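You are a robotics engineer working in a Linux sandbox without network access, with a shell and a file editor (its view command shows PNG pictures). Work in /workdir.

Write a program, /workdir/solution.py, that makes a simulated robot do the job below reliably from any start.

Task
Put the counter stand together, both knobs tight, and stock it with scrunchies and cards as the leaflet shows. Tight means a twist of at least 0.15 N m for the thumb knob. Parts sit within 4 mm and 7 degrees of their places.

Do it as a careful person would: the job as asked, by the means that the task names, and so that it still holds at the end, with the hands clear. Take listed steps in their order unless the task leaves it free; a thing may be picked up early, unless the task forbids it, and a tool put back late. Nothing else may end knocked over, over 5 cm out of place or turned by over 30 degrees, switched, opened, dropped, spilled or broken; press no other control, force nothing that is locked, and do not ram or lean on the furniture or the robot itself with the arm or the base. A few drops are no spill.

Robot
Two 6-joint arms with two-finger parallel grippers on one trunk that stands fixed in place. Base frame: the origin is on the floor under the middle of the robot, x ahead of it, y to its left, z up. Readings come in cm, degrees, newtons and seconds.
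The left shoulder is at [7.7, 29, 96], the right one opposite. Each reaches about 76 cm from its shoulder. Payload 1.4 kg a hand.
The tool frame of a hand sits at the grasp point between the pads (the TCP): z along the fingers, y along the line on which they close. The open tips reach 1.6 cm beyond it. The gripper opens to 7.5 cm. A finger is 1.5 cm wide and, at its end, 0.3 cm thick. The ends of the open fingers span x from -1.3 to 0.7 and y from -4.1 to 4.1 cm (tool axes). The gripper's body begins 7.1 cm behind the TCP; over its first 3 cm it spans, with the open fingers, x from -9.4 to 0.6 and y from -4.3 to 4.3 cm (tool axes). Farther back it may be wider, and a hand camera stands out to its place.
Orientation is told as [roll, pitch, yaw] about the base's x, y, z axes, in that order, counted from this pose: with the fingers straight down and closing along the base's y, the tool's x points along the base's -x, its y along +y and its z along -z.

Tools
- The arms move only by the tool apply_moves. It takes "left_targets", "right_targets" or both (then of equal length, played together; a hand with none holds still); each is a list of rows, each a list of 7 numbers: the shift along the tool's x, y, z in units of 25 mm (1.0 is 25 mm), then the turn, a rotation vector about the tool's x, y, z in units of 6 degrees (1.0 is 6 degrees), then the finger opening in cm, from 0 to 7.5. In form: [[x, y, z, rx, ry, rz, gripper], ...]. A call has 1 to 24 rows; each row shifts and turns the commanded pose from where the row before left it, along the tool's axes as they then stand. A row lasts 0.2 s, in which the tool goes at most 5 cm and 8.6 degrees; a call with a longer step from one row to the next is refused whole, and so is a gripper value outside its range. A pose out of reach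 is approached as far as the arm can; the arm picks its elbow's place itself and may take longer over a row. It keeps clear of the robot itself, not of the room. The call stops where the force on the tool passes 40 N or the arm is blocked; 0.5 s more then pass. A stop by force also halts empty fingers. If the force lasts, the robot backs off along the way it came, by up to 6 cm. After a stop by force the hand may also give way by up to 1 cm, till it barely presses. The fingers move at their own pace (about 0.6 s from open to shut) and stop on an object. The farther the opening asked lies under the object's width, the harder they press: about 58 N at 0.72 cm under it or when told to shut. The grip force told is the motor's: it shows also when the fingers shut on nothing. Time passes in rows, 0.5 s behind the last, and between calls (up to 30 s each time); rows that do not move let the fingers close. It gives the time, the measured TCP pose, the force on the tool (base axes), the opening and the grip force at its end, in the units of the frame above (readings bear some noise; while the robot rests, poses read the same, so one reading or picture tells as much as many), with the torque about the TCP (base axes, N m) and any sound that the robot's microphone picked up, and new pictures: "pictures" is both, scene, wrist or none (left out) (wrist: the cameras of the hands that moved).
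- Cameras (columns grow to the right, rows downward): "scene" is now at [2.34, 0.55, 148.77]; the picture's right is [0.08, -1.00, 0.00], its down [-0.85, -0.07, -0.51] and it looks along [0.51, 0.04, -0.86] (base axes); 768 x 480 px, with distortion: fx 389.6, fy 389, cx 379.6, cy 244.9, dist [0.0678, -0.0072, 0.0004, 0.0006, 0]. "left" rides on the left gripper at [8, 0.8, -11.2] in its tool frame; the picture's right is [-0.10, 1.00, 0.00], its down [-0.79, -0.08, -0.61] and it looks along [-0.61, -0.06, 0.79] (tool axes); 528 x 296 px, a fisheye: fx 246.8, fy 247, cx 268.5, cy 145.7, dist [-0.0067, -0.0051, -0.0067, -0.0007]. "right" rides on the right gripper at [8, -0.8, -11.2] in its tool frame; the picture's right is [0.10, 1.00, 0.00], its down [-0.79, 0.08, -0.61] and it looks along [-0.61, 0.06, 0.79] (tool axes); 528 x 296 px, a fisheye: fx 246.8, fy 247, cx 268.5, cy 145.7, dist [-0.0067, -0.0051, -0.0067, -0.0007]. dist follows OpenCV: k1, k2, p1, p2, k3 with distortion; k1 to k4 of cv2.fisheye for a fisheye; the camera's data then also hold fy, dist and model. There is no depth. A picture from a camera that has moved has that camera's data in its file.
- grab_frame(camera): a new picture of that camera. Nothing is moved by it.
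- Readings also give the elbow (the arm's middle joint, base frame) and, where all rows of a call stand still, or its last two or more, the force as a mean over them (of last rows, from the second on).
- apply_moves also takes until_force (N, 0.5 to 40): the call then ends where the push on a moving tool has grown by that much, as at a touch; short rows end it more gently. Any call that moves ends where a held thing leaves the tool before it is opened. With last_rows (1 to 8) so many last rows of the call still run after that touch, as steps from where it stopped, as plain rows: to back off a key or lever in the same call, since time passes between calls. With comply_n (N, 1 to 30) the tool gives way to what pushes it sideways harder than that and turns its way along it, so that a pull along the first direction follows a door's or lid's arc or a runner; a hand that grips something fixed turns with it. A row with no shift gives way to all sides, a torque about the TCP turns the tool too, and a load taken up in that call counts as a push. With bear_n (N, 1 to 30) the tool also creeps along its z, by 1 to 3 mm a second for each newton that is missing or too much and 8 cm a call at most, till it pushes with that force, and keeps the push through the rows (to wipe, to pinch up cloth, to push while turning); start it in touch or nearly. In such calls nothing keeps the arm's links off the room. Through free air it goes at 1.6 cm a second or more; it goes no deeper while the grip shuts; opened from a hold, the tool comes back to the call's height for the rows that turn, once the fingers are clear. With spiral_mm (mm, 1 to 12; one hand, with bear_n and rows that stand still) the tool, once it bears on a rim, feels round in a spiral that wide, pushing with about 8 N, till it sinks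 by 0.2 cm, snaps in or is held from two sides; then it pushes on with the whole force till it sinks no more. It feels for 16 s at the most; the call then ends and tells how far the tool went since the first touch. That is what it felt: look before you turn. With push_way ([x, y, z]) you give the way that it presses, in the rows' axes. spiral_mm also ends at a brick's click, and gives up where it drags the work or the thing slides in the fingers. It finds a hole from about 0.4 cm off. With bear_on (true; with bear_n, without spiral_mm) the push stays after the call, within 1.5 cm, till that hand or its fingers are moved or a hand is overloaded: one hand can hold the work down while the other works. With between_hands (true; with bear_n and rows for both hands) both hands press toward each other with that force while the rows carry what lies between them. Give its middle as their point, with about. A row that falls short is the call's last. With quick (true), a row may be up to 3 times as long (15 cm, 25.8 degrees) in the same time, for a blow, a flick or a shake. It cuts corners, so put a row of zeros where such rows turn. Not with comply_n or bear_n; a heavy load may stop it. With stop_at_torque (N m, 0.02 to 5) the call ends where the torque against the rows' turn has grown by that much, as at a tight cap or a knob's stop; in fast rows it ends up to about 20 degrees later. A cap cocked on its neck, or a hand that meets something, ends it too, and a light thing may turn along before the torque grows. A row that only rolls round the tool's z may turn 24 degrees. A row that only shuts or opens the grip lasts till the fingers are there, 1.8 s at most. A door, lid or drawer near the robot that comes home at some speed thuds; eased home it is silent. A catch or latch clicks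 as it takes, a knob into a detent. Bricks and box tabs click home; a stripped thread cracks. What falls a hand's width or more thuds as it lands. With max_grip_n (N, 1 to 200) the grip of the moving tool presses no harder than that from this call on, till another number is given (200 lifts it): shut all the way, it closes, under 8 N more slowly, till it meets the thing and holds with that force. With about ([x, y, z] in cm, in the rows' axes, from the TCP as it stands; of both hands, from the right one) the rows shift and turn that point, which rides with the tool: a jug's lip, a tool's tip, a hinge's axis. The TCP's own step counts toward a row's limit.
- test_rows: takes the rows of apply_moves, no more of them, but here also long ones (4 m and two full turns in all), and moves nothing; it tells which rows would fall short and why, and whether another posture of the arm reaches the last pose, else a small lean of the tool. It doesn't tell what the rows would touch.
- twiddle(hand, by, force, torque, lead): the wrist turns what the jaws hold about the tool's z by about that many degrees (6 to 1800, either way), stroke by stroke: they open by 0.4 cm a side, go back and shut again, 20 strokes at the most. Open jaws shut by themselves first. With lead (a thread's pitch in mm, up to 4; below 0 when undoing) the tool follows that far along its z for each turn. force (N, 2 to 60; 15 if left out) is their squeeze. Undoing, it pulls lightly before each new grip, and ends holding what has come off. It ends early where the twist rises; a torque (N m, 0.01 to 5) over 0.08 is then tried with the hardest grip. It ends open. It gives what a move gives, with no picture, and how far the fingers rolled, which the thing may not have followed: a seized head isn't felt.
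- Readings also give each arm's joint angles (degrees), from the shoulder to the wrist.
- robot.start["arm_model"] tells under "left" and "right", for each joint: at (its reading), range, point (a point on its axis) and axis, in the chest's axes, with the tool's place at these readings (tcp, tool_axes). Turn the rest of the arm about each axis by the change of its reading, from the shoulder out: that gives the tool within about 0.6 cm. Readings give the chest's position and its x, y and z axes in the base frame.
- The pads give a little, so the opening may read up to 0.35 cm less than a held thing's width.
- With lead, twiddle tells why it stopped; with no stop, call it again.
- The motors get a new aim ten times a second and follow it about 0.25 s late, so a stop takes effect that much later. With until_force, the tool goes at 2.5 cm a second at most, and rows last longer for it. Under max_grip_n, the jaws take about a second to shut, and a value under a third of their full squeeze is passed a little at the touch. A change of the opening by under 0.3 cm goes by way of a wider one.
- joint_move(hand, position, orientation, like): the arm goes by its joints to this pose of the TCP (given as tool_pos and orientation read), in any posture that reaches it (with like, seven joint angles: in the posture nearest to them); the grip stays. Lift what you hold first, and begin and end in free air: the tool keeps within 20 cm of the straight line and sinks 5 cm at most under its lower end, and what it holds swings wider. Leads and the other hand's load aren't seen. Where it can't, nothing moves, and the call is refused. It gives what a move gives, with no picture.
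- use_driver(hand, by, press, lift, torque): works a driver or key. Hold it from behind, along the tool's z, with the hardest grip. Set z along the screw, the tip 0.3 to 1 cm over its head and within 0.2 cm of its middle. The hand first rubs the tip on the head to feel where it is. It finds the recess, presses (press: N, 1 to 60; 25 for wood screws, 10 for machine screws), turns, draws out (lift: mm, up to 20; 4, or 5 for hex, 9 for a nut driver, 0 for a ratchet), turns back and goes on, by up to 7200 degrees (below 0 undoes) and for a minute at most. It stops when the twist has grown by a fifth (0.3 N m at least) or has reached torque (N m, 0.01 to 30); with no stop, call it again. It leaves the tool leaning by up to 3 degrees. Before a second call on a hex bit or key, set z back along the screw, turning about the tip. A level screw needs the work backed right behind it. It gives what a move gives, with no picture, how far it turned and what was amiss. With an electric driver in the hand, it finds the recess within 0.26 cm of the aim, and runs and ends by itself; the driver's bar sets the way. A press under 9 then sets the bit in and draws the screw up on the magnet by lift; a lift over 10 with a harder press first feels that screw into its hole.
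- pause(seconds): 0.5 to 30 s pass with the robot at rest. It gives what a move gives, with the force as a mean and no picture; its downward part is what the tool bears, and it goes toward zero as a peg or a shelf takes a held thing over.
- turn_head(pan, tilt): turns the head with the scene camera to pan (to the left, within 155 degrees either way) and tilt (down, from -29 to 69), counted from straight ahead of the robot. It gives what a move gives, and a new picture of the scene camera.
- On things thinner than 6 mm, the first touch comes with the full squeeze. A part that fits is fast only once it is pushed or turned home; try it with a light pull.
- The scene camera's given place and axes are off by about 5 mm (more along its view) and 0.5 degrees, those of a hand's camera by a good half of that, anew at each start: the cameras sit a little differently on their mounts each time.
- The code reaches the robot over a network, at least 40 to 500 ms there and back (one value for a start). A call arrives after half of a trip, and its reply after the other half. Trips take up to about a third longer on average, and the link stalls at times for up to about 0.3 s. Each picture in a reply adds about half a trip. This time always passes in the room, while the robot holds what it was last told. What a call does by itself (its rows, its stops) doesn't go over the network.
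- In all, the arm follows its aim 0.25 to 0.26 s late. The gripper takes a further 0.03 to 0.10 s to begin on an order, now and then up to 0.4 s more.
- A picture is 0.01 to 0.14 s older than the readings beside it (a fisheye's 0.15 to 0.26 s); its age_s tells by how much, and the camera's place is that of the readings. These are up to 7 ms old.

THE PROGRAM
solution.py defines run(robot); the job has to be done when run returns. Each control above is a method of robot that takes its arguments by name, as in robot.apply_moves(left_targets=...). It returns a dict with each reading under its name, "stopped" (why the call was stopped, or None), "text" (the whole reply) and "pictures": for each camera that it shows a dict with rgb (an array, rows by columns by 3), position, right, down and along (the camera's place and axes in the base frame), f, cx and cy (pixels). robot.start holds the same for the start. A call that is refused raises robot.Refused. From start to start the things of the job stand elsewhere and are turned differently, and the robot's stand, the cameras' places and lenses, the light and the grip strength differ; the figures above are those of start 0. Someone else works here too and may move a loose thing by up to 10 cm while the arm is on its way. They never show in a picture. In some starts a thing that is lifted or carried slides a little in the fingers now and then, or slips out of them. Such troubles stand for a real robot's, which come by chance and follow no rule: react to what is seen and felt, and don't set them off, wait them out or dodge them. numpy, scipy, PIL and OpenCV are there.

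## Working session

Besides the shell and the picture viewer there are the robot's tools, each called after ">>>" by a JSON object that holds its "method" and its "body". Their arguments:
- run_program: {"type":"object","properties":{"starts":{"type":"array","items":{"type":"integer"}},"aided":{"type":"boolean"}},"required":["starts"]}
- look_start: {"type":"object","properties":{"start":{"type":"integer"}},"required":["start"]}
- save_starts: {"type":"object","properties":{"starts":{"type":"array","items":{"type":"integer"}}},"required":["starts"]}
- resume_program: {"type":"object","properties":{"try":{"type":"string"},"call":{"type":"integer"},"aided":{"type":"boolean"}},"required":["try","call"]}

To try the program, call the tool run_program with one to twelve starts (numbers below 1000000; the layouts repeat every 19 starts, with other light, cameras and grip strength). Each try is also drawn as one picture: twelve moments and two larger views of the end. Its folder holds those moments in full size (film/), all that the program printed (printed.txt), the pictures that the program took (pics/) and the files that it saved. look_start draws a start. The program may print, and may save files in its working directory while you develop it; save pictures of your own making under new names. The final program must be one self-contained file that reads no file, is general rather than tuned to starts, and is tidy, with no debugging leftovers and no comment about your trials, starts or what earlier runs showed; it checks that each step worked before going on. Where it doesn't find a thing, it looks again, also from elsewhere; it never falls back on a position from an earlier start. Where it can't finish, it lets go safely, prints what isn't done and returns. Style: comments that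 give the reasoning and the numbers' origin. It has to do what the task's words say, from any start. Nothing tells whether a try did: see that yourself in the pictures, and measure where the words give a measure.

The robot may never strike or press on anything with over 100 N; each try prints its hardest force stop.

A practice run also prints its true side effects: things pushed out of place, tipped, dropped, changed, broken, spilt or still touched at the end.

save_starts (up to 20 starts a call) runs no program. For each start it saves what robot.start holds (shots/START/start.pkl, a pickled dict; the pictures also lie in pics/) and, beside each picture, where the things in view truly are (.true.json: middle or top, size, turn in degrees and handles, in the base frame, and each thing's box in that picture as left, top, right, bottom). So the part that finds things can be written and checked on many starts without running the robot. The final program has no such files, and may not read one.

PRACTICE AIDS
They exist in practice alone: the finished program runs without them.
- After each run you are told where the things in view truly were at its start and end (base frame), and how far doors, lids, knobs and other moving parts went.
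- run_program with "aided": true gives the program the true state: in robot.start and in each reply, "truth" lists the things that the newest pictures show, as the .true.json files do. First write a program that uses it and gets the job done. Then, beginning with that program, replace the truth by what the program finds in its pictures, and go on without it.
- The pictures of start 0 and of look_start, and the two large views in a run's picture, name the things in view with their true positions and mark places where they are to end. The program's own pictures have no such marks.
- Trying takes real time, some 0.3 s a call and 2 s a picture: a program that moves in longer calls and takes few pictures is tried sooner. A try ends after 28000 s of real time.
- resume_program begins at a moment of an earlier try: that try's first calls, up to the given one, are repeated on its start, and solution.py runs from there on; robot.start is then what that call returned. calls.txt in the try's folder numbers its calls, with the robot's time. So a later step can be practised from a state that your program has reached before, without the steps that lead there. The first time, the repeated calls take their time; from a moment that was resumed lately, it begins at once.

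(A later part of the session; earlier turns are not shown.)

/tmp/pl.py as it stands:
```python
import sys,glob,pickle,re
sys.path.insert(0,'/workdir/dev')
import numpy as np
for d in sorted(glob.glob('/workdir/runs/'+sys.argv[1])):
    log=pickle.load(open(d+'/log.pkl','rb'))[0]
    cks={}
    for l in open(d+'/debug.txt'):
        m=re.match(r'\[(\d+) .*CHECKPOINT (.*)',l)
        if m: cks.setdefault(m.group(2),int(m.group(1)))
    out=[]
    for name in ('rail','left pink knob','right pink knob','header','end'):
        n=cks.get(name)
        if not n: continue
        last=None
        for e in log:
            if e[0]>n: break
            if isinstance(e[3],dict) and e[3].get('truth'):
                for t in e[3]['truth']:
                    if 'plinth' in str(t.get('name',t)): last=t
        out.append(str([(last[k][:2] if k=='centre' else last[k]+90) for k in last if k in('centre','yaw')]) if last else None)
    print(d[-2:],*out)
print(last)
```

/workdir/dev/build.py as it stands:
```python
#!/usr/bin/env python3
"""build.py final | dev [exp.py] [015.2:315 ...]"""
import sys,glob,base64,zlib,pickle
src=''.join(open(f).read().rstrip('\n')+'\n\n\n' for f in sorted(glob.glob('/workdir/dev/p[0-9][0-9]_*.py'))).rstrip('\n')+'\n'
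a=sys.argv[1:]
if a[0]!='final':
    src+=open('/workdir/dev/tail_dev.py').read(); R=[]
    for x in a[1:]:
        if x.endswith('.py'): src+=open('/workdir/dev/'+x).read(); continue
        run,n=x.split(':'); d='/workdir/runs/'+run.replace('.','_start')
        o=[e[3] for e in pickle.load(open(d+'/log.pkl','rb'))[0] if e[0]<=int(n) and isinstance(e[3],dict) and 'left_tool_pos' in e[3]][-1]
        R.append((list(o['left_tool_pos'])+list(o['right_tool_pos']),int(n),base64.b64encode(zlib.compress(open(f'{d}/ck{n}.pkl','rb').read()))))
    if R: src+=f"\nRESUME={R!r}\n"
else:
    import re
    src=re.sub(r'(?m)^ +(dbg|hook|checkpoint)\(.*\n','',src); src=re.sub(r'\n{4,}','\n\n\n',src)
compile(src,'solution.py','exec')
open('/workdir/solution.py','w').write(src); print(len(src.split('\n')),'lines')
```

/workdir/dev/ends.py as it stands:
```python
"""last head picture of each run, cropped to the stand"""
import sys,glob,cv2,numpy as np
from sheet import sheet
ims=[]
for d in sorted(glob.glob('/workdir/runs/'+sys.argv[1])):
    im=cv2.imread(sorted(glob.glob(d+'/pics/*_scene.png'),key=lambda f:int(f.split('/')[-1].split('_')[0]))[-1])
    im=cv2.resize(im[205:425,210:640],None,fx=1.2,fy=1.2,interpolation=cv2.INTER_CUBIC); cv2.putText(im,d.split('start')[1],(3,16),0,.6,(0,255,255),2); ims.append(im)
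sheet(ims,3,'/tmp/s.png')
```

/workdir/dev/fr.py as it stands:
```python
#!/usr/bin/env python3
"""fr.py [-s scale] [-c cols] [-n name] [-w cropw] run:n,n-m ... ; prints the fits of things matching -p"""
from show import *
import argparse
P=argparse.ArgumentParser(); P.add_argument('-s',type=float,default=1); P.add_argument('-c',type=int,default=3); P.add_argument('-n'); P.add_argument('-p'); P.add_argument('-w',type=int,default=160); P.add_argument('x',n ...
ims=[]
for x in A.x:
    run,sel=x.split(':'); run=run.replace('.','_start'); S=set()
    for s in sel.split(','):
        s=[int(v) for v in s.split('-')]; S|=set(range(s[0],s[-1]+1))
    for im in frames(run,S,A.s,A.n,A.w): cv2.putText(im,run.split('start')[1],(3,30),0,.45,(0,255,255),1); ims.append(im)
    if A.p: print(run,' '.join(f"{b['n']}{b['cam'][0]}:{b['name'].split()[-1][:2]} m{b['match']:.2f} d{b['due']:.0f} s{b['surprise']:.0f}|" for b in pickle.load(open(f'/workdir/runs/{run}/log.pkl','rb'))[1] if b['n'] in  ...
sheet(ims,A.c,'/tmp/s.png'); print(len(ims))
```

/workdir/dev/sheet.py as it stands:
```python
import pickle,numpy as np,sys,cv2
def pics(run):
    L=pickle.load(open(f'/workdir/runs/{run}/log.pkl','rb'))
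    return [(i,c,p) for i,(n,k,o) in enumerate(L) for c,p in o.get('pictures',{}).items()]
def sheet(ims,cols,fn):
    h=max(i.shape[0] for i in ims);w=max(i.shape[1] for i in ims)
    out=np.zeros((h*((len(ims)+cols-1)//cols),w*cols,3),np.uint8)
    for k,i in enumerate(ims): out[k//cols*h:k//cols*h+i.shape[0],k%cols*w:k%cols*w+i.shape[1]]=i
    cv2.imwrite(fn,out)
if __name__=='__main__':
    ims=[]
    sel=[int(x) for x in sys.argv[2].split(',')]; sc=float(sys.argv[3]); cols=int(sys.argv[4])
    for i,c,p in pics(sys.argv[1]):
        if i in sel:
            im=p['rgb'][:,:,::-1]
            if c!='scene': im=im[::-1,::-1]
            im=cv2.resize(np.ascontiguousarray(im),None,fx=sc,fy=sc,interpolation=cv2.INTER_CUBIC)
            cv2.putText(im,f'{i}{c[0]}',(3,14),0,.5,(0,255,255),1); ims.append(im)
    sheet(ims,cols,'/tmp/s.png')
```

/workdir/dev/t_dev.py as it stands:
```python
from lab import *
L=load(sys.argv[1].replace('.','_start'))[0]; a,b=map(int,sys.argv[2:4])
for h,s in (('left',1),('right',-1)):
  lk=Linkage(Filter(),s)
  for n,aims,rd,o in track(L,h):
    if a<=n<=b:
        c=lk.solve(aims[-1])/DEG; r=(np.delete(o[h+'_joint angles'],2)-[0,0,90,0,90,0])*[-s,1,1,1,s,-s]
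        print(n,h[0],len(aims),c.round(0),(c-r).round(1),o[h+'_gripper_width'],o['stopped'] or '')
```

```bash
cd /workdir/dev && grep TROUBLE ../runs/050*/debug.txt | cut -c9-150; python3 ends.py '050*'; OMP_NUM_THREADS=1 timeout 300 python3 /tmp/pl.py '050*83' | head -1; n=$(grep -E "TROUBLE" ../runs/050_start83/debug.txt | head -1 | sed -E 's/\[([0-9]+).*/\1/'); ./D 050.83 $((n-45)) $((n+25)); python3 t_dev.py 050.83 $((n-25)) $((n+3))
```

```text
050_start77/debug.txt:[303 552s] TROUBLE the left arm does not reach
050_start77/debug.txt:[401 728s] TROUBLE the white rail slipped out
050_start83/debug.txt:[621 1032s] TROUBLE the right arm does not reach
050_start88/debug.txt:[979 1772s] TROUBLE the blue card does not hang square
050_start89/debug.txt:[128 229s] TROUBLE the white upright is not where it was
050_start93/debug.txt:[168 293s] TROUBLE the white rail slipped out
83 [[39.9, 2.6], 6.0] [[39.9, 2.6], 6.0] [[39.9, 2.6], 6.0] [[39.9, 2.6], 6.0] [[39.9, 2.6], 5.0]
[584] felt [0.09 0.1 0.12 0.11 0.1 0.11 0.07 0.09] [ 0.07 -0.16 0.17]
[601] felt [0.12 0.12 0.09 0.12 0.14 0.09 0.1 0.09] [ 0.04 -0.11 0.13]
[609] felt [0.12 0.14 0.09 0.1 0.09 0.13 0.19 0.38] [-0.05 0.23 0.19]
[612] CHECKPOINT right pink knob
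[621] TROUBLE the right arm does not reach
[628] CHECKPOINT right pink knob
[637] stroke right 27 3.67
[638] knob [ 0.11 -0.58 2.5 ]
[643] knob [-0.22 -0.21 1.22]
[645] knob [-0.21 -0.27 1.24]
596 l 3 [-23.  23.  -3.  57.  -5.  16.] [ 0.2  0.4 -0.7  0.8 -0.3  0.4] 2.43 
597 l 3 [-23.  24.  -4.  60.  -9.  36.] [ 0.4  0.7 -0.2  0.4 -0.6  0.8] 2.43 
598 l 3 [-23.  25.  -6.  65. -13.  58.] [ 0.2  1.  -0.8  0.7 -0.6  0.8] 2.43 
599 l 3 [-23.  27.  -9.  71. -14.  79.] [ 0.2  1.2 -1.1  0.8 -0.6  0.7] 2.43 
600 l 3 [-23.  29. -11.  77. -14. 101.] [ 0.1  0.8 -0.5  0.4  0.2  0.7] 2.43 
601 l 1 [-23.  29. -12.  79. -13. 108.] [ 0.   0.9 -0.7  0.3  0.2  0.4] 2.43 
602 l 2 [-23.  28. -12.  78. -13. 108.] [-0.2 -0.1 -0.2  0.1 -0.   0.2] 2.43 
603 l 1 [-23.  28. -12.  78. -13. 108.] [-0.1 -0.1 -0.5  0.2 -0.  -0. ] 4.03 
604 l 24 [-24.  25.  -6.  63.  12. -54.] [-0.3  0.8 -1.3  1.1  0.5 -0.5] 4.03 
605 l 9 [ -24.   29.  -13.   79.   13. -112.] [-0.1  0.9 -1.4  1.2 -0.5 -0.1] 4.03 
606 l 1 [ -24.   29.  -13.   79.   13. -112.] [-0.1  0.9 -1.4  1.1 -0.5 -0.1] 2.47 
607 l 3 [-24.  26.  -9.  72.  15. -89.] [-0.2 -0.5  0.4 -0.1  0.4  0.7] 2.46 
608 l 3 [-24.  24.  -6.  66.  13. -68.] [-0.  -0.1 -0.1  0.2 -0.6  1.1] 2.46 
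609 l 3 [-24.  23.  -4.  61.  10. -46.] [-0.  -0.2 -0.1  0.1 -0.7  1.8] 2.43 
610 l 2 [-24.  23.  -4.  61.  11. -48.] [ 0.1 -0.1 -0.1 -0.  -0.1  0.5] 2.43 
611 l 1 [-24.  23.  -4.  61.  11. -48.] [ 0.1 -0.1 -0.1 -0.  -0.1  0.3] 4.04 
612 l 4 [-25.  21.  -8.  66.  11. -50.] [-0.5 -1.1 -0.8  0.8  0.5 -0.9] 4.04 
622 l 6 [-24.  23. -14.  72.  11. -48.] [ 0.1  0.4 -1.6  1.5 -0.   0.2] 4.04 
613 r 14 [-19.  69. -53.  53.   0.  -9.] [ 0.2  1.2 -0.7  0.8 -0.4  0.4] 4.4 
617 r 3 [-19.  69. -51.  51.   0. -10.] [ 0.  -0.3  0.7 -0.4 -0.2  0. ] 4.4 
618 r 7 [-20.  70. -49.  49.   1. -10.] [-0.1 -0.2 -0.1 -0.1  0.4 -0.4] 4.4 
619 r 7 [-19.  69. -50.  50.   1. -10.] [-0.2 -0.1 -0.8  0.4  0.6 -0.5] 4.4 
620 r 7 [-19.  69. -50.  50.   1. -10.] [-0.1  0.4 -0.  -0.1  0.3 -0.5] 4.4 
623 r 9 [-19.  69. -60.  60.   1. -10.] [ 0.2  2.4 -3.3  2.3  0.1 -0.2] 4.4 
624 r 1 [-19.  66. -57.  58.   1. -10.] [ 0.  -0.4  0.8 -0.3  0.1 -0.1] 4.4 
```

View /tmp/s.png

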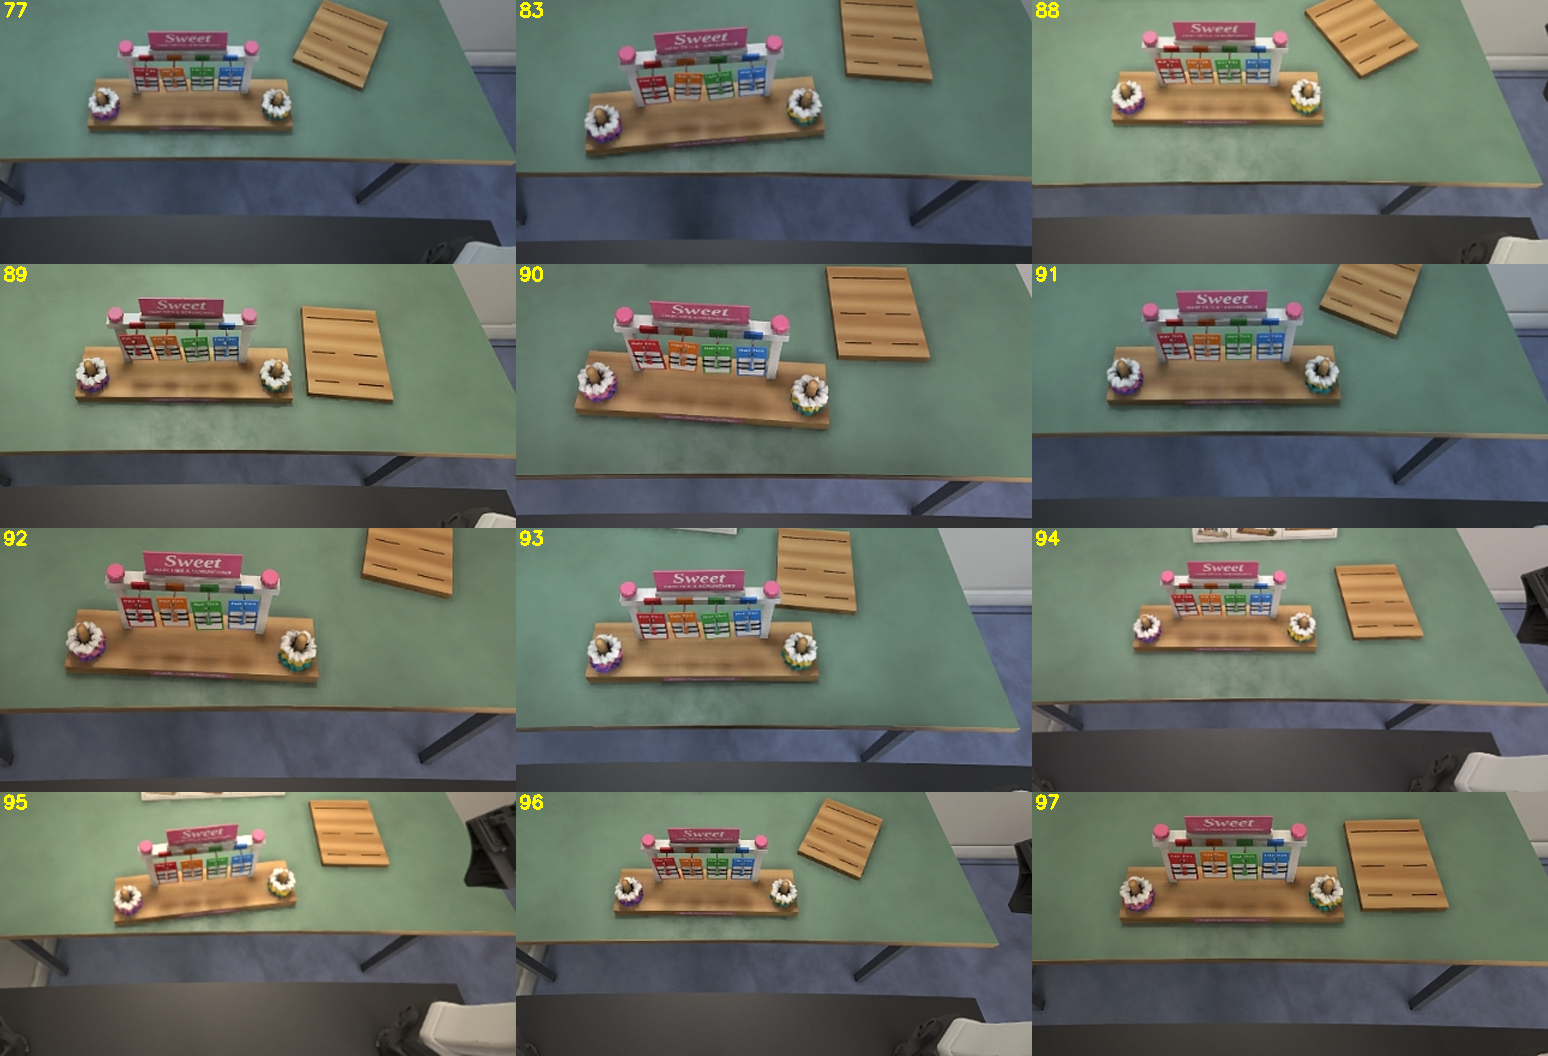

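```bash
cd /workdir/dev && ./D 050.88 940 990 160; python3 t_dev.py 050.77 292 304; ./fr.py -s 0.7 -c 4 050.83:613-632 050.77:293-303
```

```text
[944] card [-5.11 0.13 -0.13 -0.11 3.01 0.34]
[946] card [-3.83 0.1 0.1 -0.13 0.43 0.11]
[949] card [-1.31 0.09 0.27 -0.06 0.15 0.19]
[954] hangs [-1.13 -0.02 -0.01 -1.39 -0.57 0.11] [([38.8, -4.5, 87.9], [83.6, 92.2], -91.0)]
[961] hangs [-0.3 -0.04 -0.01 -1.69 -0.17 -0.05] [([39.6, -4.5, 87.9], [83.6, 92.3], -91.0)]
[967] hangs [-0.31 -0.03 -0. -1.72 -0.08 -0.09] [([39.6, -4.5, 87.9], [83.6, 92.3], -91.0)]
[973] hangs [-0.26 -0.04 0.01 -1.83 -0.19 -0.2 ] [([39.7, -4.5, 87.9], [83.6, 92.3], -90.0)]
[979] TROUBLE the blue card does not hang square
[982] CHECKPOINT green card
[984] hangs [-0.14 -0.18 0.01 -3.31 -0.47 0.04] [([39.9, 0.7, 87.9], [83.6, 92.3], -90.0)]
[984] CHECKPOINT blue card
[986] hangs [-0.04 -0.03 -0.01 -1.66 -0.26 -0.19] [([39.9, -4.5, 87.9], [83.6, 92.3], -91.0)]
[988] CHECKPOINT end
[988] cpu 107.18
292 l 7 [ -5.  80. -51.  10.   7.  90.] [-0.3  0.5  0.4 -0.2  0.5 -0.6] 0.38 
293 l 7 [ -5.  79. -50.  10.   7.  90.] [-0.3  0.6 -0.1 -0.7  0.5 -0.2] 0.38 
295 l 3 [ -5.  77. -50.  12.   7.  91.] [ 0.1 -1.3 -0.6  0.2  0.1  0.3] 0.38 
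296 l 7 [ -5.  79. -50.  10.   7.  90.] [-0.2  1.2 -0.8 -0.5  0.5 -0.5] 0.38 
298 l 5 [ -5.  82. -51.   8.   7.  90.] [ 0.2  0.7  0.5 -0.1 -0.2 -0.2] 0.38 
299 l 17 [ -6.  60.  -6. -16.   8.  90.] [ 0.  -1.3  0.7 -0.4 -0.1 -0.4] 0.38 
300 l 6 [ -6.  54.  -5. -10.   8.  90.] [-0.1 -1.2  0.4  0.6  0.4  0. ] 0.38 
302 l 5 [ -4.  75. -51.  22.   6.  90.] [ 0.4  1.6 -2.1  1.4 -0.5 -0.2] 0.38 
304 l 10 [ -5.  70. -52.  26.   7.  89.] [-0.1 -1.  -1.4  0.9  0.  -0.3] 0.38 
10
```

View /tmp/s.png

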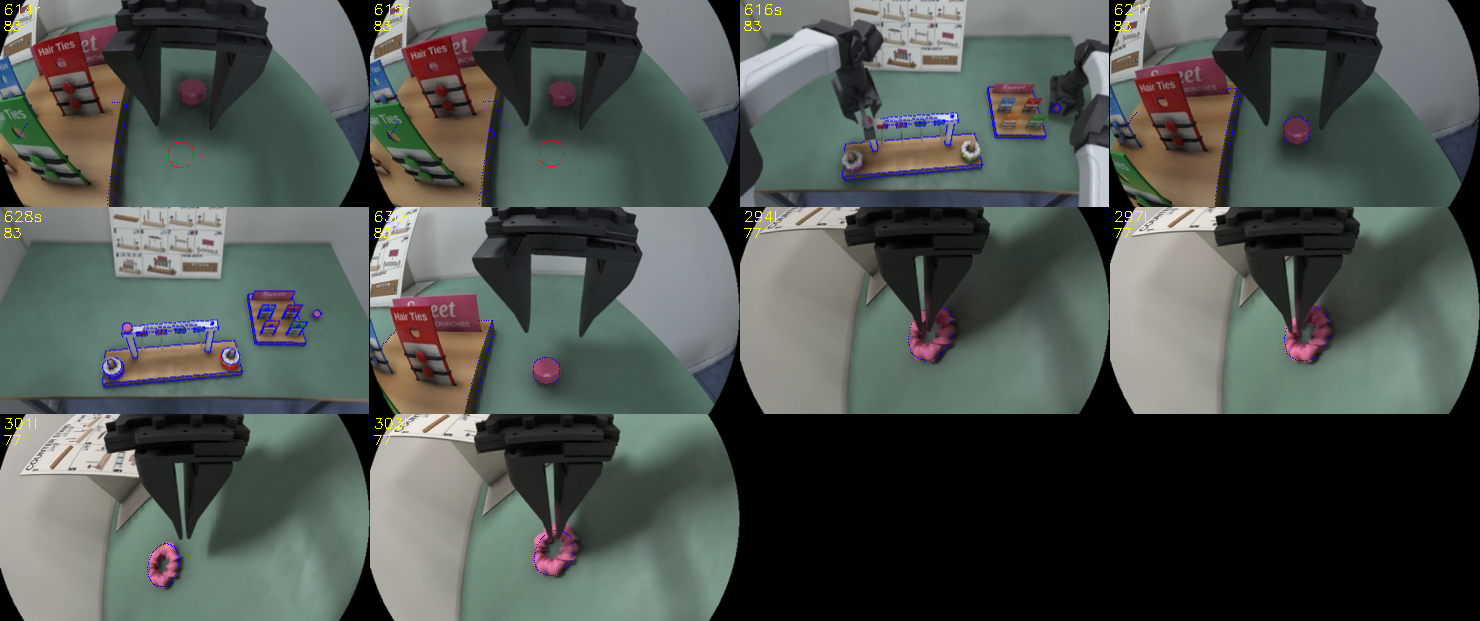

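```bash
cd /workdir/dev && ./build.py final && python3 lint.py && grep -n -E "dbg|hook\(|checkpoint|truth|open\(|pickle|import " ../solution.py; cp ../solution.py /workdir/dev/final_051.py.txt
```

```text
2420 lines
unused []
long [] 2420
14:import contextlib
15:import itertools
17:import cv2
18:import numpy as np
19:from scipy.spatial import ConvexHull
20:from scipy.spatial.transform import Rotation
```

>>> {"method": "run_program", "body": {"starts": [120,121,122,123,124,125,126,127,128,129,130,131]}}

```text
start 120: the program ran to its end; ended at 1818 s after 999 calls; force stops 0; side effects: none; picture: runs/051_start120/film.png
truly, at the start (base frame, cm): stand plinth middle [53.3, 9.9, 75.3], turned -89.0 degrees; stand upright middle [31.1, 28.5, 74.8], turned 75.0 degrees; scrunchie post middle [43.4, 25.2, 78.4], turned -92.0 degrees; stand upright middle [38.3, 29.0, 74.8], turned 97.0 degrees; scrunchie post middle [39.5, 15.4, 78.4], turned -98.0 degrees; hook rail middle [39.3, -1.0, 75.3], turned -85.0 degrees; header card middle [61.0, -26.9, 77.6], turned -83.0 degrees; hang card middle [52.9, -32.0, 78.8], turned -83.0 degrees; hang card middle [45.4, -24.5, 78.8], turned -83.0 degrees; hang card middle [46.3, -32.8, 78.8], turned -83.0 degrees; hang card middle [51.9, -23.7, 78.8], turned -83.0 degrees; stand scrunchie middle [54.4, 40.1, 74.7], turned -156.0 degrees; stand scrunchie middle [30.2, 42.7, 74.7], turned 144.0 degrees; stand scrunchie middle [49.5, 53.8, 74.7], turned 90.0 degrees; stand scrunchie middle [30.4, 52.6, 74.7], turned -149.0 degrees; stand scrunchie middle [65.2, 47.5, 74.7], turned -175.0 degrees
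truly, at the end (base frame, cm): stand plinth middle [39.2, 4.6, 75.3], turned -90.0 degrees; stand upright middle [42.1, -6.9, 83.4], turned -3.0 degrees; scrunchie post middle [37.5, -13.1, 79.2], turned -139.0 degrees; stand upright middle [42.0, 16.1, 83.4], turned -2.0 degrees; scrunchie post middle [37.4, 22.1, 79.2], turned -81.0 degrees; hook rail middle [39.4, 4.6, 90.9], turned -90.0 degrees; header card middle [42.1, 4.6, 94.2], turned -90.0 degrees; hang card middle [38.0, 12.4, 87.9], turned -89.0 degrees; hang card middle [38.0, 7.2, 87.9], turned -90.0 degrees; hang card middle [38.0, 2.0, 87.9], turned -90.0 degrees; hang card middle [37.9, -3.3, 87.9], turned -89.0 degrees; stand scrunchie middle [37.4, 22.0, 77.3], turned 157.0 degrees; stand scrunchie middle [37.5, 21.9, 78.7], turned 62.0 degrees; stand scrunchie middle [37.4, -13.1, 80.1], turned 30.0 degrees; stand scrunchie middle [37.7, -13.0, 77.3], turned 93.0 degrees; stand scrunchie middle [37.6, -12.9, 78.7], turned 142.0 degrees
Setback: the white scrunchie is not where it was.
Setback: the white rail slipped out.
The left pink knob is tight at 0.29 N m.
The right pink knob is tight at 0.27 N m.
The stand is built and stocked.

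start 121: the program ran to its end; ended at 2260 s after 1152 calls; force stops 0; side effects: none; picture: runs/051_start121/film.png
truly, at the start (base frame, cm): stand plinth middle [64.0, -0.6, 75.3], turned -83.0 degrees; stand upright middle [37.7, 11.5, 74.8], turned 95.0 degrees; scrunchie post middle [53.1, 4.8, 78.4], turned -126.0 degrees; stand upright middle [42.5, 13.7, 74.8], turned 93.0 degrees; scrunchie post middle [48.5, 10.4, 78.4], turned -111.0 degrees; hook rail middle [45.1, -10.1, 75.3], turned -91.0 degrees; header card middle [65.6, -33.4, 77.6], turned -91.0 degrees; hang card middle [56.9, -37.4, 78.8], turned -91.0 degrees; hang card middle [50.4, -28.9, 78.8], turned -91.0 degrees; hang card middle [50.3, -37.3, 78.8], turned -91.0 degrees; hang card middle [57.0, -29.0, 78.8], turned -91.0 degrees; stand scrunchie middle [45.7, 37.8, 74.7], turned -81.0 degrees; stand scrunchie middle [40.3, 28.7, 74.7], turned 80.0 degrees; stand scrunchie middle [67.6, 37.2, 74.7], turned 36.0 degrees; stand scrunchie middle [39.1, 46.9, 74.7], turned 151.0 degrees; stand scrunchie middle [54.0, 47.2, 74.7], turned 134.0 degrees
truly, at the end (base frame, cm): stand plinth middle [41.7, 2.4, 75.3], turned -86.0 degrees; stand upright middle [43.6, 14.1, 83.4], turned 2.0 degrees; scrunchie post middle [41.3, -15.3, 79.2], turned -137.0 degrees; stand upright middle [45.4, -8.8, 83.4], turned 2.0 degrees; scrunchie post middle [38.6, 19.8, 79.2], turned -94.0 degrees; hook rail middle [41.8, 2.3, 90.9], turned -85.0 degrees; header card middle [44.5, 2.6, 94.2], turned -85.0 degrees; hang card middle [40.0, 10.0, 87.9], turned -85.0 degrees; hang card middle [40.4, 4.7, 87.9], turned -85.0 degrees; hang card middle [40.7, -0.4, 87.9],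 turned -84.0 degrees; hang card middle [41.1, -5.5, 87.9], turned -85.0 degrees; stand scrunchie middle [38.5, 19.8, 77.3], turned -138.0 degrees; stand scrunchie middle [38.6, 19.7, 78.7], turned 67.0 degrees; stand scrunchie middle [41.3, -15.2, 80.1], turned 9.0 degrees; stand scrunchie middle [41.1, -15.2, 77.3], turned 94.0 degrees; stand scrunchie middle [41.3, -15.2, 78.7], turned 92.0 degrees
The left pink knob is tight at 0.31 N m.
Setback: the right arm does not reach.
Setback: the right pink knob does not take the thread.
The right pink knob is tight at 0.26 N m.
The stand is built and stocked.

start 122: the program ran to its end; ended at 1865 s after 973 calls; force stops 0; side effects: none; picture: runs/051_start122/film.png
truly, at the start (base frame, cm): stand plinth middle [51.8, -1.0, 75.3], turned -84.0 degrees; stand upright middle [23.3, 12.6, 74.8], turned 91.0 degrees; scrunchie post middle [39.6, 16.7, 78.4], turned -109.0 degrees; stand upright middle [32.9, 13.8, 74.8], turned 96.0 degrees; scrunchie post middle [41.6, 10.0, 78.4], turned -92.0 degrees; hook rail middle [33.3, -10.0, 75.3], turned -90.0 degrees; header card middle [49.6, -36.9, 77.6], turned -103.0 degrees; hang card middle [40.3, -39.1, 78.8], turned -103.0 degrees; hang card middle [35.7, -29.4, 78.8], turned -103.0 degrees; hang card middle [33.8, -37.6, 78.8], turned -103.0 degrees; hang card middle [42.1, -30.9, 78.8], turned -103.0 degrees; stand scrunchie middle [50.5, 44.7, 74.7], turned -4.0 degrees; stand scrunchie middle [29.6, 28.0, 74.7], turned 32.0 degrees; stand scrunchie middle [62.7, 29.0, 74.7], turned 112.0 degrees; stand scrunchie middle [36.1, 47.6, 74.7], turned 64.0 degrees; stand scrunchie middle [67.5, 39.9, 74.7], turned -25.0 degrees
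truly, at the end (base frame, cm): stand plinth middle [39.8, 2.1, 75.3], turned -87.0 degrees; stand upright middle [41.9, 13.7, 83.4], turned 1.0 degrees; scrunchie post middle [36.9, 19.6, 79.2], turned -101.0 degrees; stand upright middle [43.3, -9.1, 83.4], turned -88.0 degrees; scrunchie post middle [39.1, -15.5, 79.2], turned -121.0 degrees; hook rail middle [40.0, 2.2, 90.9], turned -87.0 degrees; header card middle [42.8, 2.3, 94.2], turned -87.0 degrees; hang card middle [38.0, 9.9, 87.9], turned -86.0 degrees; hang card middle [38.3, 4.7, 87.9], turned -87.0 degrees; hang card middle [38.5, -0.5, 87.9], turned -86.0 degrees; hang card middle [39.0, -5.7, 87.9], turned -86.0 degrees; stand scrunchie middle [37.0, 19.5, 77.3], turned -60.0 degrees; stand scrunchie middle [37.1, 19.6, 78.7], turned 22.0 degrees; stand scrunchie middle [39.0, -15.4, 80.1], turned 83.0 degrees; stand scrunchie middle [39.4, -15.3, 77.3], turned 8.0 degrees; stand scrunchie middle [39.3, -15.5, 78.7], turned -80.0 degrees
The left pink knob is tight at 0.27 N m.
The right pink knob is tight at 0.28 N m.
The stand is built and stocked.

start 123: the program ran to its end; ended at 1897 s after 1022 calls; force stops 0; side effects: none; picture: runs/051_start123/film.png
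truly, at the start (base frame, cm): stand plinth middle [63.6, 3.1, 75.3], turned -86.0 degrees; stand upright middle [35.6, 24.4, 74.8], turned 93.0 degrees; scrunchie post middle [60.1, 28.0, 78.4], turned -127.0 degrees; stand upright middle [40.4, 21.6, 74.8], turned 97.0 degrees; scrunchie post middle [49.5, 18.3, 78.4], turned -97.0 degrees; hook rail middle [45.5, -5.0, 75.3], turned -69.0 degrees; header card middle [63.7, -28.5, 77.6], turned -90.0 degrees; hang card middle [55.0, -32.7, 78.8], turned -90.0 degrees; hang card middle [48.4, -24.3, 78.8], turned -90.0 degrees; hang card middle [48.4, -32.7, 78.8], turned -90.0 degrees; hang card middle [55.0, -24.3, 78.8], turned -90.0 degrees; stand scrunchie middle [71.4, 43.7, 74.7], turned -120.0 degrees; stand scrunchie middle [40.5, 38.4, 74.7], turned -174.0 degrees; stand scrunchie middle [65.1, 33.7, 74.7], turned -88.0 degrees; stand scrunchie middle [45.7, 52.1, 74.7], turned -106.0 degrees; stand scrunchie middle [61.6, 49.3, 74.7], turned -63.0 degrees
truly, at the end (base frame, cm): stand plinth middle [39.8, 2.8, 75.3], turned -87.0 degrees; stand upright middle [41.9, 14.4, 83.4], turned 1.0 degrees; scrunchie post middle [39.0, -14.9, 79.2], turned -158.0 degrees; stand upright middle [43.2, -8.5, 83.4], turned 1.0 degrees; scrunchie post middle [37.0, 20.3, 79.2], turned -96.0 degrees; hook rail middle [39.9, 2.9, 90.9], turned -87.0 degrees; header card middle [42.6, 2.9, 94.2], turned -87.0 degrees; hang card middle [38.0, 10.6, 87.9], turned -87.0 degrees; hang card middle [38.3, 5.3, 87.9], turned -87.0 degrees; hang card middle [38.6, 0.2, 87.9], turned -87.0 degrees; hang card middle [38.9, -5.1, 87.9], turned -87.0 degrees; stand scrunchie middle [37.1, 20.4, 77.3], turned -143.0 degrees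; stand scrunchie middle [37.1, 20.3, 78.7], turned 128.0 degrees; stand scrunchie middle [38.9, -14.6, 80.1], turned -115.0 degrees; stand scrunchie middle [39.1, -14.7, 77.3], turned -164.0 degrees; stand scrunchie middle [38.9, -14.6, 78.7], turned -106.0 degrees
The left pink knob is tight at 0.29 N m.
The right pink knob is tight at 0.28 N m.
The stand is built and stocked.

start 124: the program ran to its end; ended at 1803 s after 1010 calls; force stops 0; side effects: none; picture: runs/051_start124/film.png
truly, at the start (base frame, cm): stand plinth middle [56.3, 2.6, 75.3], turned 85.0 degrees; stand upright middle [31.3, 11.4, 74.8], turned 80.0 degrees; scrunchie post middle [44.1, 21.9, 78.4], turned -100.0 degrees; stand upright middle [39.5, 19.4, 74.8], turned 93.0 degrees; scrunchie post middle [44.1, 14.1, 78.4], turned -119.0 degrees; hook rail middle [41.5, -4.9, 75.3], turned -88.0 degrees; header card middle [53.3, -30.7, 77.6], turned -96.0 degrees; hang card middle [44.3, -34.0, 78.8], turned -96.0 degrees; hang card middle [38.5, -25.0, 78.8], turned -96.0 degrees; hang card middle [37.7, -33.3, 78.8], turned -96.0 degrees; hang card middle [45.1, -25.7, 78.8], turned -96.0 degrees; stand scrunchie middle [67.5, 51.6, 74.7], turned -139.0 degrees; stand scrunchie middle [38.9, 36.6, 74.7], turned 44.0 degrees; stand scrunchie middle [31.2, 51.7, 74.7], turned -85.0 degrees; stand scrunchie middle [54.3, 53.3, 74.7], turned -89.0 degrees; stand scrunchie middle [69.6, 34.1, 74.7], turned -76.0 degrees
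truly, at the end (base frame, cm): stand plinth middle [41.7, 2.8, 75.3], turned -86.0 degrees; stand upright middle [43.7, 14.5, 83.4], turned -178.0 degrees; scrunchie post middle [41.2, -14.9, 79.2], turned 96.0 degrees; stand upright middle [45.3, -8.4, 83.4], turned -179.0 degrees; scrunchie post middle [38.7, 20.3, 79.2], turned 37.0 degrees; hook rail middle [41.9, 2.9, 90.9], turned -86.0 degrees; header card middle [44.8, 3.0, 94.2], turned -86.0 degrees; hang card middle [40.1, 10.7, 87.9], turned -86.0 degrees; hang card middle [40.1, 5.4, 87.9], turned -86.0 degrees; hang card middle [40.6, 0.2, 87.9], turned -86.0 degrees; hang card middle [40.9, -5.0, 87.9], turned -86.0 degrees; stand scrunchie middle [39.0, 20.3, 77.3], turned -165.0 degrees; stand scrunchie middle [38.8, 20.3, 78.7], turned 3.0 degrees; stand scrunchie middle [38.9, 20.1, 80.1], turned -171.0 degrees; stand scrunchie middle [41.3, -14.8, 77.3], turned -145.0 degrees; stand scrunchie middle [41.2, -14.8, 78.7], turned -102.0 degrees
Setback: the white rail slipped out.
The left pink knob is tight at 0.29 N m.
The right pink knob is tight at 0.27 N m.
The stand is built and stocked.

start 125: the program ran to its end; ended at 1691 s after 1015 calls; force stops 0; side effects: none; picture: runs/051_start125/film.png
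truly, at the start (base frame, cm): stand plinth middle [58.8, -0.4, 75.3], turned -92.0 degrees; stand upright middle [31.7, 17.4, 74.8], turned 87.0 degrees; scrunchie post middle [45.8, 17.8, 78.4], turned -91.0 degrees; stand upright middle [38.5, 16.1, 74.8], turned 106.0 degrees; scrunchie post middle [47.7, 3.7, 78.4], turned -94.0 degrees; hook rail middle [40.6, -9.7, 75.3], turned -90.0 degrees; header card middle [57.7, -32.9, 77.6], turned -87.0 degrees; hang card middle [49.4, -37.6, 78.8], turned -87.0 degrees; hang card middle [42.3, -29.6, 78.8], turned -87.0 degrees; hang card middle [42.8, -38.0, 78.8], turned -87.0 degrees; hang card middle [48.9, -29.2, 78.8], turned -87.0 degrees; stand scrunchie middle [39.9, 30.2, 74.7], turned 70.0 degrees; stand scrunchie middle [64.8, 26.3, 74.7], turned 3.0 degrees; stand scrunchie middle [71.3, 41.8, 74.7], turned 74.0 degrees; stand scrunchie middle [36.9, 45.4, 74.7], turned -39.0 degrees; stand scrunchie middle [54.4, 48.5, 74.7], turned -121.0 degrees
truly, at the end (base frame, cm): stand plinth middle [40.3, 2.9, 75.3], turned -92.0 degrees; stand upright middle [43.5, 14.3, 83.4], turned -5.0 degrees; scrunchie post middle [39.2, 20.6, 79.2], turned -92.0 degrees; stand upright middle [42.6, -8.7, 83.4], turned -5.0 degrees; scrunchie post middle [37.7, -14.5, 79.2], turned -101.0 degrees; hook rail middle [40.4, 3.0, 90.9], turned -93.0 degrees; header card middle [43.1, 2.9, 94.2], turned -93.0 degrees; hang card middle [39.3, 10.9, 87.9], turned -93.0 degrees; hang card middle [39.0, 5.6, 87.9], turned -93.0 degrees; hang card middle [38.7, 0.5, 87.9], turned -92.0 degrees; hang card middle [38.4, -4.7, 87.9], turned -93.0 degrees; stand scrunchie middle [39.2, 20.5, 77.3], turned 21.0 degrees;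 stand scrunchie middle [39.4, 20.5, 78.7], turned -17.0 degrees; stand scrunchie middle [37.8, -14.7, 80.1], turned 30.0 degrees; stand scrunchie middle [37.8, -14.7, 77.3], turned -104.0 degrees; stand scrunchie middle [37.8, -14.7, 78.7], turned 174.0 degrees
The left pink knob is tight at 0.26 N m.
The right pink knob is tight at 0.32 N m.
The stand is built and stocked.

start 126: the program ran to its end; ended at 2011 s after 1018 calls; force stops 0; side effects: none; picture: runs/051_start126/film.png
truly, at the start (base frame, cm): stand plinth middle [56.7, 12.6, 75.3], turned -92.0 degrees; stand upright middle [29.4, 26.4, 74.8], turned 79.0 degrees; scrunchie post middle [47.1, 28.8, 78.4], turned -72.0 degrees; stand upright middle [37.8, 28.9, 74.8], turned 78.0 degrees; scrunchie post middle [40.2, 17.1, 78.4], turned -83.0 degrees; hook rail middle [33.6, -0.4, 75.3], turned -113.0 degrees; header card middle [65.9, -24.8, 77.6], turned -60.0 degrees; hang card middle [60.5, -32.7, 78.8], turned -60.0 degrees; hang card middle [50.6, -28.8, 78.8], turned -60.0 degrees; hang card middle [54.8, -36.0, 78.8], turned -60.0 degrees; hang card middle [56.3, -25.5, 78.8], turned -60.0 degrees; stand scrunchie middle [60.4, 62.6, 74.7], turned 63.0 degrees; stand scrunchie middle [56.2, 39.2, 74.7], turned -3.0 degrees; stand scrunchie middle [67.3, 50.6, 74.7], turned 103.0 degrees; stand scrunchie middle [42.9, 58.4, 74.7], turned 6.0 degrees; stand scrunchie middle [55.9, 52.0, 74.7], turned -137.0 degrees
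truly, at the end (base frame, cm): stand plinth middle [41.7, 3.3, 75.3], turned -90.0 degrees; stand upright middle [44.5, 14.8, 83.4], turned -2.0 degrees; scrunchie post middle [39.8, -14.3, 79.2], turned -107.0 degrees; stand upright middle [44.4, -8.2, 83.4], turned -3.0 degrees; scrunchie post middle [39.9, 20.9, 79.2], turned -90.0 degrees; hook rail middle [41.8, 3.3, 90.9], turned -90.0 degrees; header card middle [44.4, 3.2, 94.2], turned -90.0 degrees; hang card middle [40.3, 11.0, 87.9], turned -90.0 degrees; hang card middle [40.2, 5.9, 87.9], turned -90.0 degrees; hang card middle [40.5, 0.6, 87.9], turned -90.0 degrees; hang card middle [40.1, -4.6, 87.9], turned -90.0 degrees; stand scrunchie middle [39.9, 21.0, 77.3], turned 17.0 degrees; stand scrunchie middle [40.2, 20.9, 78.7], turned -34.0 degrees; stand scrunchie middle [40.1, -14.4, 80.1], turned 39.0 degrees; stand scrunchie middle [39.9, -14.2, 77.3], turned -67.0 degrees; stand scrunchie middle [39.9, -14.2, 78.7], turned 162.0 degrees
Setback: the pink knob is not where it was.
Setback: the white rail slipped out.
The left pink knob is tight at 0.30 N m.
The right pink knob is tight at 0.30 N m.
The stand is built and stocked.

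start 127: the program ran to its end; ended at 1747 s after 982 calls; force stops 0; side effects: none; picture: runs/051_start127/film.png
truly, at the start (base frame, cm): stand plinth middle [56.9, 2.8, 75.3], turned -92.0 degrees; stand upright middle [30.5, 21.2, 74.8], turned 100.0 degrees; scrunchie post middle [45.6, 24.4, 78.4], turned -59.0 degrees; stand upright middle [39.0, 22.3, 74.8], turned 95.0 degrees; scrunchie post middle [47.5, 15.3, 78.4], turned -110.0 degrees; hook rail middle [31.6, -4.8, 75.3], turned -71.0 degrees; header card middle [52.7, -30.1, 77.6], turned -95.0 degrees; hang card middle [43.7, -33.5, 78.8], turned -95.0 degrees; hang card middle [37.8, -24.6, 78.8], turned -95.0 degrees; hang card middle [37.2, -33.0, 78.8], turned -95.0 degrees; hang card middle [44.4, -25.2, 78.8], turned -95.0 degrees; stand scrunchie middle [50.4, 39.4, 74.7], turned -82.0 degrees; stand scrunchie middle [40.9, 40.2, 74.7], turned -173.0 degrees; stand scrunchie middle [67.8, 29.8, 74.7], turned 26.0 degrees; stand scrunchie middle [39.7, 52.0, 74.7], turned -35.0 degrees; stand scrunchie middle [51.1, 48.7, 74.7], turned -78.0 degrees
truly, at the end (base frame, cm): stand plinth middle [39.5, 3.6, 75.3], turned -90.0 degrees; stand upright middle [42.3, 15.1, 83.4], turned -3.0 degrees; scrunchie post middle [37.8, 21.2, 79.2], turned -78.0 degrees; stand upright middle [42.2, -7.9, 83.4], turned -3.0 degrees; scrunchie post middle [37.6, -13.9, 79.2], turned -134.0 degrees; hook rail middle [39.6, 3.7, 90.9], turned -90.0 degrees; header card middle [42.3, 3.6, 94.2], turned -90.0 degrees; hang card middle [38.0, 11.5, 87.9], turned -90.0 degrees; hang card middle [38.2, 6.2, 87.9], turned -91.0 degrees; hang card middle [38.0, 1.1, 87.9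], turned -90.0 degrees; hang card middle [38.1, -4.1, 87.9], turned -90.0 degrees; stand scrunchie middle [38.0, 21.2, 77.3], turned -113.0 degrees; stand scrunchie middle [38.1, 21.1, 78.7], turned 130.0 degrees; stand scrunchie middle [37.8, -14.0, 80.1], turned -3.0 degrees; stand scrunchie middle [37.7, -14.0, 77.3], turned -96.0 degrees; stand scrunchie middle [37.5, -13.9, 78.7], turned -137.0 degrees
The left pink knob is tight at 0.27 N m.
The right pink knob is tight at 0.28 N m.
The stand is built and stocked.

start 128: the program ran to its end; ended at 1712 s after 1011 calls; force stops 0; side effects: none; picture: runs/051_start128/film.png
truly, at the start (base frame, cm): stand plinth middle [58.1, 4.4, 75.3], turned -98.0 degrees; stand upright middle [30.5, 19.5, 74.8], turned 83.0 degrees; scrunchie post middle [42.4, 20.8, 78.4], turned -96.0 degrees; stand upright middle [38.2, 19.1, 74.8], turned 95.0 degrees; scrunchie post middle [45.0, 14.5, 78.4], turned -66.0 degrees; hook rail middle [36.1, -5.2, 75.3], turned 105.0 degrees; header card middle [62.3, -28.5, 77.6], turned -88.0 degrees; hang card middle [53.8, -33.0, 78.8], turned -88.0 degrees; hang card middle [46.9, -24.8, 78.8], turned -88.0 degrees; hang card middle [47.2, -33.2, 78.8], turned -88.0 degrees; hang card middle [53.5, -24.6, 78.8], turned -88.0 degrees; stand scrunchie middle [47.2, 33.8, 74.7], turned -174.0 degrees; stand scrunchie middle [52.1, 54.6, 74.7], turned -50.0 degrees; stand scrunchie middle [62.6, 49.0, 74.7], turned -114.0 degrees; stand scrunchie middle [35.7, 40.0, 74.7], turned 53.0 degrees; stand scrunchie middle [48.0, 42.9, 74.7], turned -13.0 degrees
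truly, at the end (base frame, cm): stand plinth middle [40.2, 4.4, 75.3], turned -91.0 degrees; stand upright middle [43.1, 15.9, 83.4], turned -3.0 degrees; scrunchie post middle [38.7, 22.0, 79.2], turned -91.0 degrees; stand upright middle [42.9, -7.1, 83.4], turned -4.0 degrees; scrunchie post middle [38.2, -13.2, 79.2], turned -78.0 degrees; hook rail middle [40.4, 4.3, 90.9], turned -90.0 degrees; header card middle [43.0, 4.3, 94.2], turned -91.0 degrees; hang card middle [39.0, 12.2, 87.9], turned -91.0 degrees; hang card middle [38.8, 6.9, 87.9], turned -94.0 degrees; hang card middle [39.1, 1.8, 87.9], turned -91.0 degrees; hang card middle [38.8, -3.4, 87.9], turned -91.0 degrees; stand scrunchie middle [38.8, 22.0, 77.3], turned 154.0 degrees; stand scrunchie middle [38.7, 21.9, 78.7], turned -94.0 degrees; stand scrunchie middle [38.4, -13.2, 80.1], turned -160.0 degrees; stand scrunchie middle [38.1, -13.2, 77.3], turned 7.0 degrees; stand scrunchie middle [38.4, -13.2, 78.7], turned -60.0 degrees
The left pink knob is tight at 0.28 N m.
The right pink knob is tight at 0.29 N m.
The stand is built and stocked.

start 129: the program ran to its end; ended at 64 s after 19 calls; force stops 0; side effects: none; picture: runs/051_start129/film.png
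truly, at the start (base frame, cm): stand plinth middle [63.8, 13.1, 75.3], turned -88.0 degrees; stand upright middle [36.2, 21.5, 74.8], turned 98.0 degrees; scrunchie post middle [54.3, 25.8, 78.4], turned -59.0 degrees; stand upright middle [44.7, 23.3, 74.8], turned 89.0 degrees; scrunchie post middle [53.0, 9.4, 78.4], turned -87.0 degrees; hook rail middle [42.1, -2.4, 75.3], turned -88.0 degrees; header card middle [68.4, -31.6, 77.6], turned -114.0 degrees; hang card middle [58.8, -31.9, 78.8], turned -114.0 degrees; hang card middle [56.2, -21.5, 78.8], turned -114.0 degrees; hang card middle [52.8, -29.2, 78.8], turned -114.0 degrees; hang card middle [62.2, -24.2, 78.8], turned -114.0 degrees; stand scrunchie middle [55.2, 43.5, 74.7], turned -65.0 degrees; stand scrunchie middle [37.7, 35.7, 74.7], turned -25.0 degrees; stand scrunchie middle [67.9, 43.6, 74.7], turned 6.0 degrees; stand scrunchie middle [47.8, 52.9, 74.7], turned -53.0 degrees; stand scrunchie middle [74.6, 59.0, 74.7], turned 5.0 degrees
truly, at the end (base frame, cm): stand plinth middle [63.8, 13.1, 75.3], turned -88.0 degrees; stand upright middle [36.2, 21.5, 74.8], turned 98.0 degrees; scrunchie post middle [54.3, 25.8, 78.4], turned -59.0 degrees; stand upright middle [44.7, 23.3, 74.8], turned 89.0 degrees; scrunchie post middle [53.0, 9.4, 78.4], turned -87.0 degrees; hook rail middle [42.1, -2.4, 75.3], turned -88.0 degrees; header card middle [68.4, -31.6, 77.6], turned -114.0 degrees; hang card middle [58.8, -31.9, 78.8], turned -114.0 degrees; hang card middle [56.2, -21.5, 78.8], turned -114.0 degrees; hang card middle [52.8, -29.2, 78.8], turned -114.0 degrees; hang card middle [62.2, -24.2, 78.8], turned -114.0 degrees; stand scrunchie middle [55.2, 43.5, 74.7], turned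 -65.0 degrees; stand scrunchie middle [37.7, 35.7, 74.7], turned -25.0 degrees; stand scrunchie middle [67.9, 43.6, 74.7], turned 6.0 degrees; stand scrunchie middle [47.8, 52.9, 74.7], turned -53.0 degrees; stand scrunchie middle [74.6, 59.0, 74.7], turned 5.0 degrees
Setback: the plinth is not in sight.
Setback: the plinth is not in sight.
Setback: the plinth is not in sight.
Setback: the plinth is not in sight.
Setback: the plinth is not in sight.
Not done: left wood post, right wood post, left white upright, right white upright, left purple scrunchie, right teal scrunchie, left pink scrunchie, right yellow scrunchie, left white scrunchie, right white scrunchie, rail, left pink knob, right pink knob, header, orange card, green card, red card, blue card.

start 130: the program ran to its end; ended at 2123 s after 1040 calls; force stops 1, the hardest at 40 N; side effects: none; picture: runs/051_start130/film.png
truly, at the start (base frame, cm): stand plinth middle [64.5, -5.6, 75.3], turned -92.0 degrees; stand upright middle [33.5, 4.1, 74.8], turned 97.0 degrees; scrunchie post middle [54.3, 7.3, 78.4], turned -97.0 degrees; stand upright middle [44.6, 9.4, 74.8], turned 97.0 degrees; scrunchie post middle [49.6, -3.2, 78.4], turned -61.0 degrees; hook rail middle [41.9, -19.6, 75.3], turned -87.0 degrees; header card middle [69.6, -43.2, 77.6], turned -105.0 degrees; hang card middle [60.2, -45.1, 78.8], turned -105.0 degrees; hang card middle [56.0, -35.3, 78.8], turned -105.0 degrees; hang card middle [53.8, -43.4, 78.8], turned -105.0 degrees; hang card middle [62.3, -37.0, 78.8], turned -105.0 degrees; stand scrunchie middle [58.6, 30.4, 74.7], turned 115.0 degrees; stand scrunchie middle [45.9, 28.5, 74.7], turned 168.0 degrees; stand scrunchie middle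 [73.4, 25.6, 74.7], turned -55.0 degrees; stand scrunchie middle [68.9, 41.0, 74.7], turned -155.0 degrees; stand scrunchie middle [44.0, 40.6, 74.7], turned 54.0 degrees
truly, at the end (base frame, cm): stand plinth middle [40.4, 1.2, 75.3], turned -91.0 degrees; stand upright middle [43.4, 12.7, 83.4], turned -3.0 degrees; scrunchie post middle [38.9, 18.8, 79.2], turned -89.0 degrees; stand upright middle [43.0, -10.4, 83.4], turned -4.0 degrees; scrunchie post middle [38.3, -16.3, 79.2], turned -81.0 degrees; hook rail middle [40.5, 1.3, 90.9], turned -91.0 degrees; header card middle [43.2, 1.2, 94.2], turned -91.0 degrees; hang card middle [39.3, 9.1, 87.9], turned -91.0 degrees; hang card middle [39.3, 3.9, 87.9], turned -91.0 degrees; hang card middle [39.1, -1.2, 87.9], turned -91.0 degrees; hang card middle [39.1, -6.5, 87.9], turned -92.0 degrees; stand scrunchie middle [38.8, 18.9, 77.3], turned 83.0 degrees; stand scrunchie middle [39.0, 18.7, 78.7], turned 138.0 degrees; stand scrunchie middle [38.0, -16.1, 80.1], turned -89.0 degrees; stand scrunchie middle [38.5, -16.1, 77.3], turned 159.0 degrees; stand scrunchie middle [38.1, -16.2, 78.7], turned 8.0 degrees
The left pink knob is tight at 0.30 N m.
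The right pink knob is tight at 0.27 N m.
The stand is built and stocked.

start 131: the program ran to its end; ended at 1873 s after 991 calls; force stops 0; side effects: none; picture: runs/051_start131/film.png
truly, at the start (base frame, cm): stand plinth middle [59.2, 15.3, 75.3], turned -86.0 degrees; stand upright middle [31.1, 34.5, 74.8], turned 70.0 degrees; scrunchie post middle [47.8, 34.9, 78.4], turned -62.0 degrees; stand upright middle [39.5, 25.7, 74.8], turned 85.0 degrees; scrunchie post middle [45.1, 20.1, 78.4], turned -55.0 degrees; hook rail middle [35.7, 2.4, 75.3], turned -140.0 degrees; header card middle [64.2, -19.5, 77.6], turned -92.0 degrees; hang card middle [55.4, -23.4, 78.8], turned -92.0 degrees; hang card middle [49.1, -14.8, 78.8], turned -92.0 degrees; hang card middle [48.8, -23.2, 78.8], turned -92.0 degrees; hang card middle [55.7, -15.0, 78.8], turned -92.0 degrees; stand scrunchie middle [46.6, 61.8, 74.7], turned 77.0 degrees; stand scrunchie middle [34.0, 50.3, 74.7], turned 167.0 degrees; stand scrunchie middle [56.6, 42.4, 74.7], turned 101.0 degrees; stand scrunchie middle [55.7, 57.6, 74.7], turned -167.0 degrees; stand scrunchie middle [71.0, 45.8, 74.7], turned 91.0 degrees
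truly, at the end (base frame, cm): stand plinth middle [38.2, 3.3, 75.3], turned -89.0 degrees; stand upright middle [41.2, -8.2, 83.4], turned -2.0 degrees; scrunchie post middle [36.8, -14.4, 79.2], turned -89.0 degrees; stand upright middle [40.7, 14.8, 83.4], turned -1.0 degrees; scrunchie post middle [36.0, 20.8, 79.2], turned -63.0 degrees; hook rail middle [38.2, 3.2, 90.9], turned -88.0 degrees; header card middle [41.0, 3.3, 94.2], turned -89.0 degrees; hang card middle [36.4, 11.0, 87.9], turned -88.0 degrees; hang card middle [36.7, 5.7, 87.9], turned -88.0 degrees; hang card middle [36.7, 0.5, 87.9], turned -88.0 degrees; hang card middle [37.0, -4.7, 87.9], turned -88.0 degrees; stand scrunchie middle [36.2, 20.8, 77.3], turned 17.0 degrees; stand scrunchie middle [36.3, 20.7, 78.7], turned 117.0 degrees; stand scrunchie middle [36.8, -14.3, 80.1], turned 52.0 degrees; stand scrunchie middle [36.7, -14.3, 77.3], turned 134.0 degrees; stand scrunchie middle [36.8, -14.3, 78.7], turned 41.0 degrees
The left pink knob is tight at 0.31 N m.
The right pink knob is tight at 0.28 N m.
The stand is built and stocked.
```

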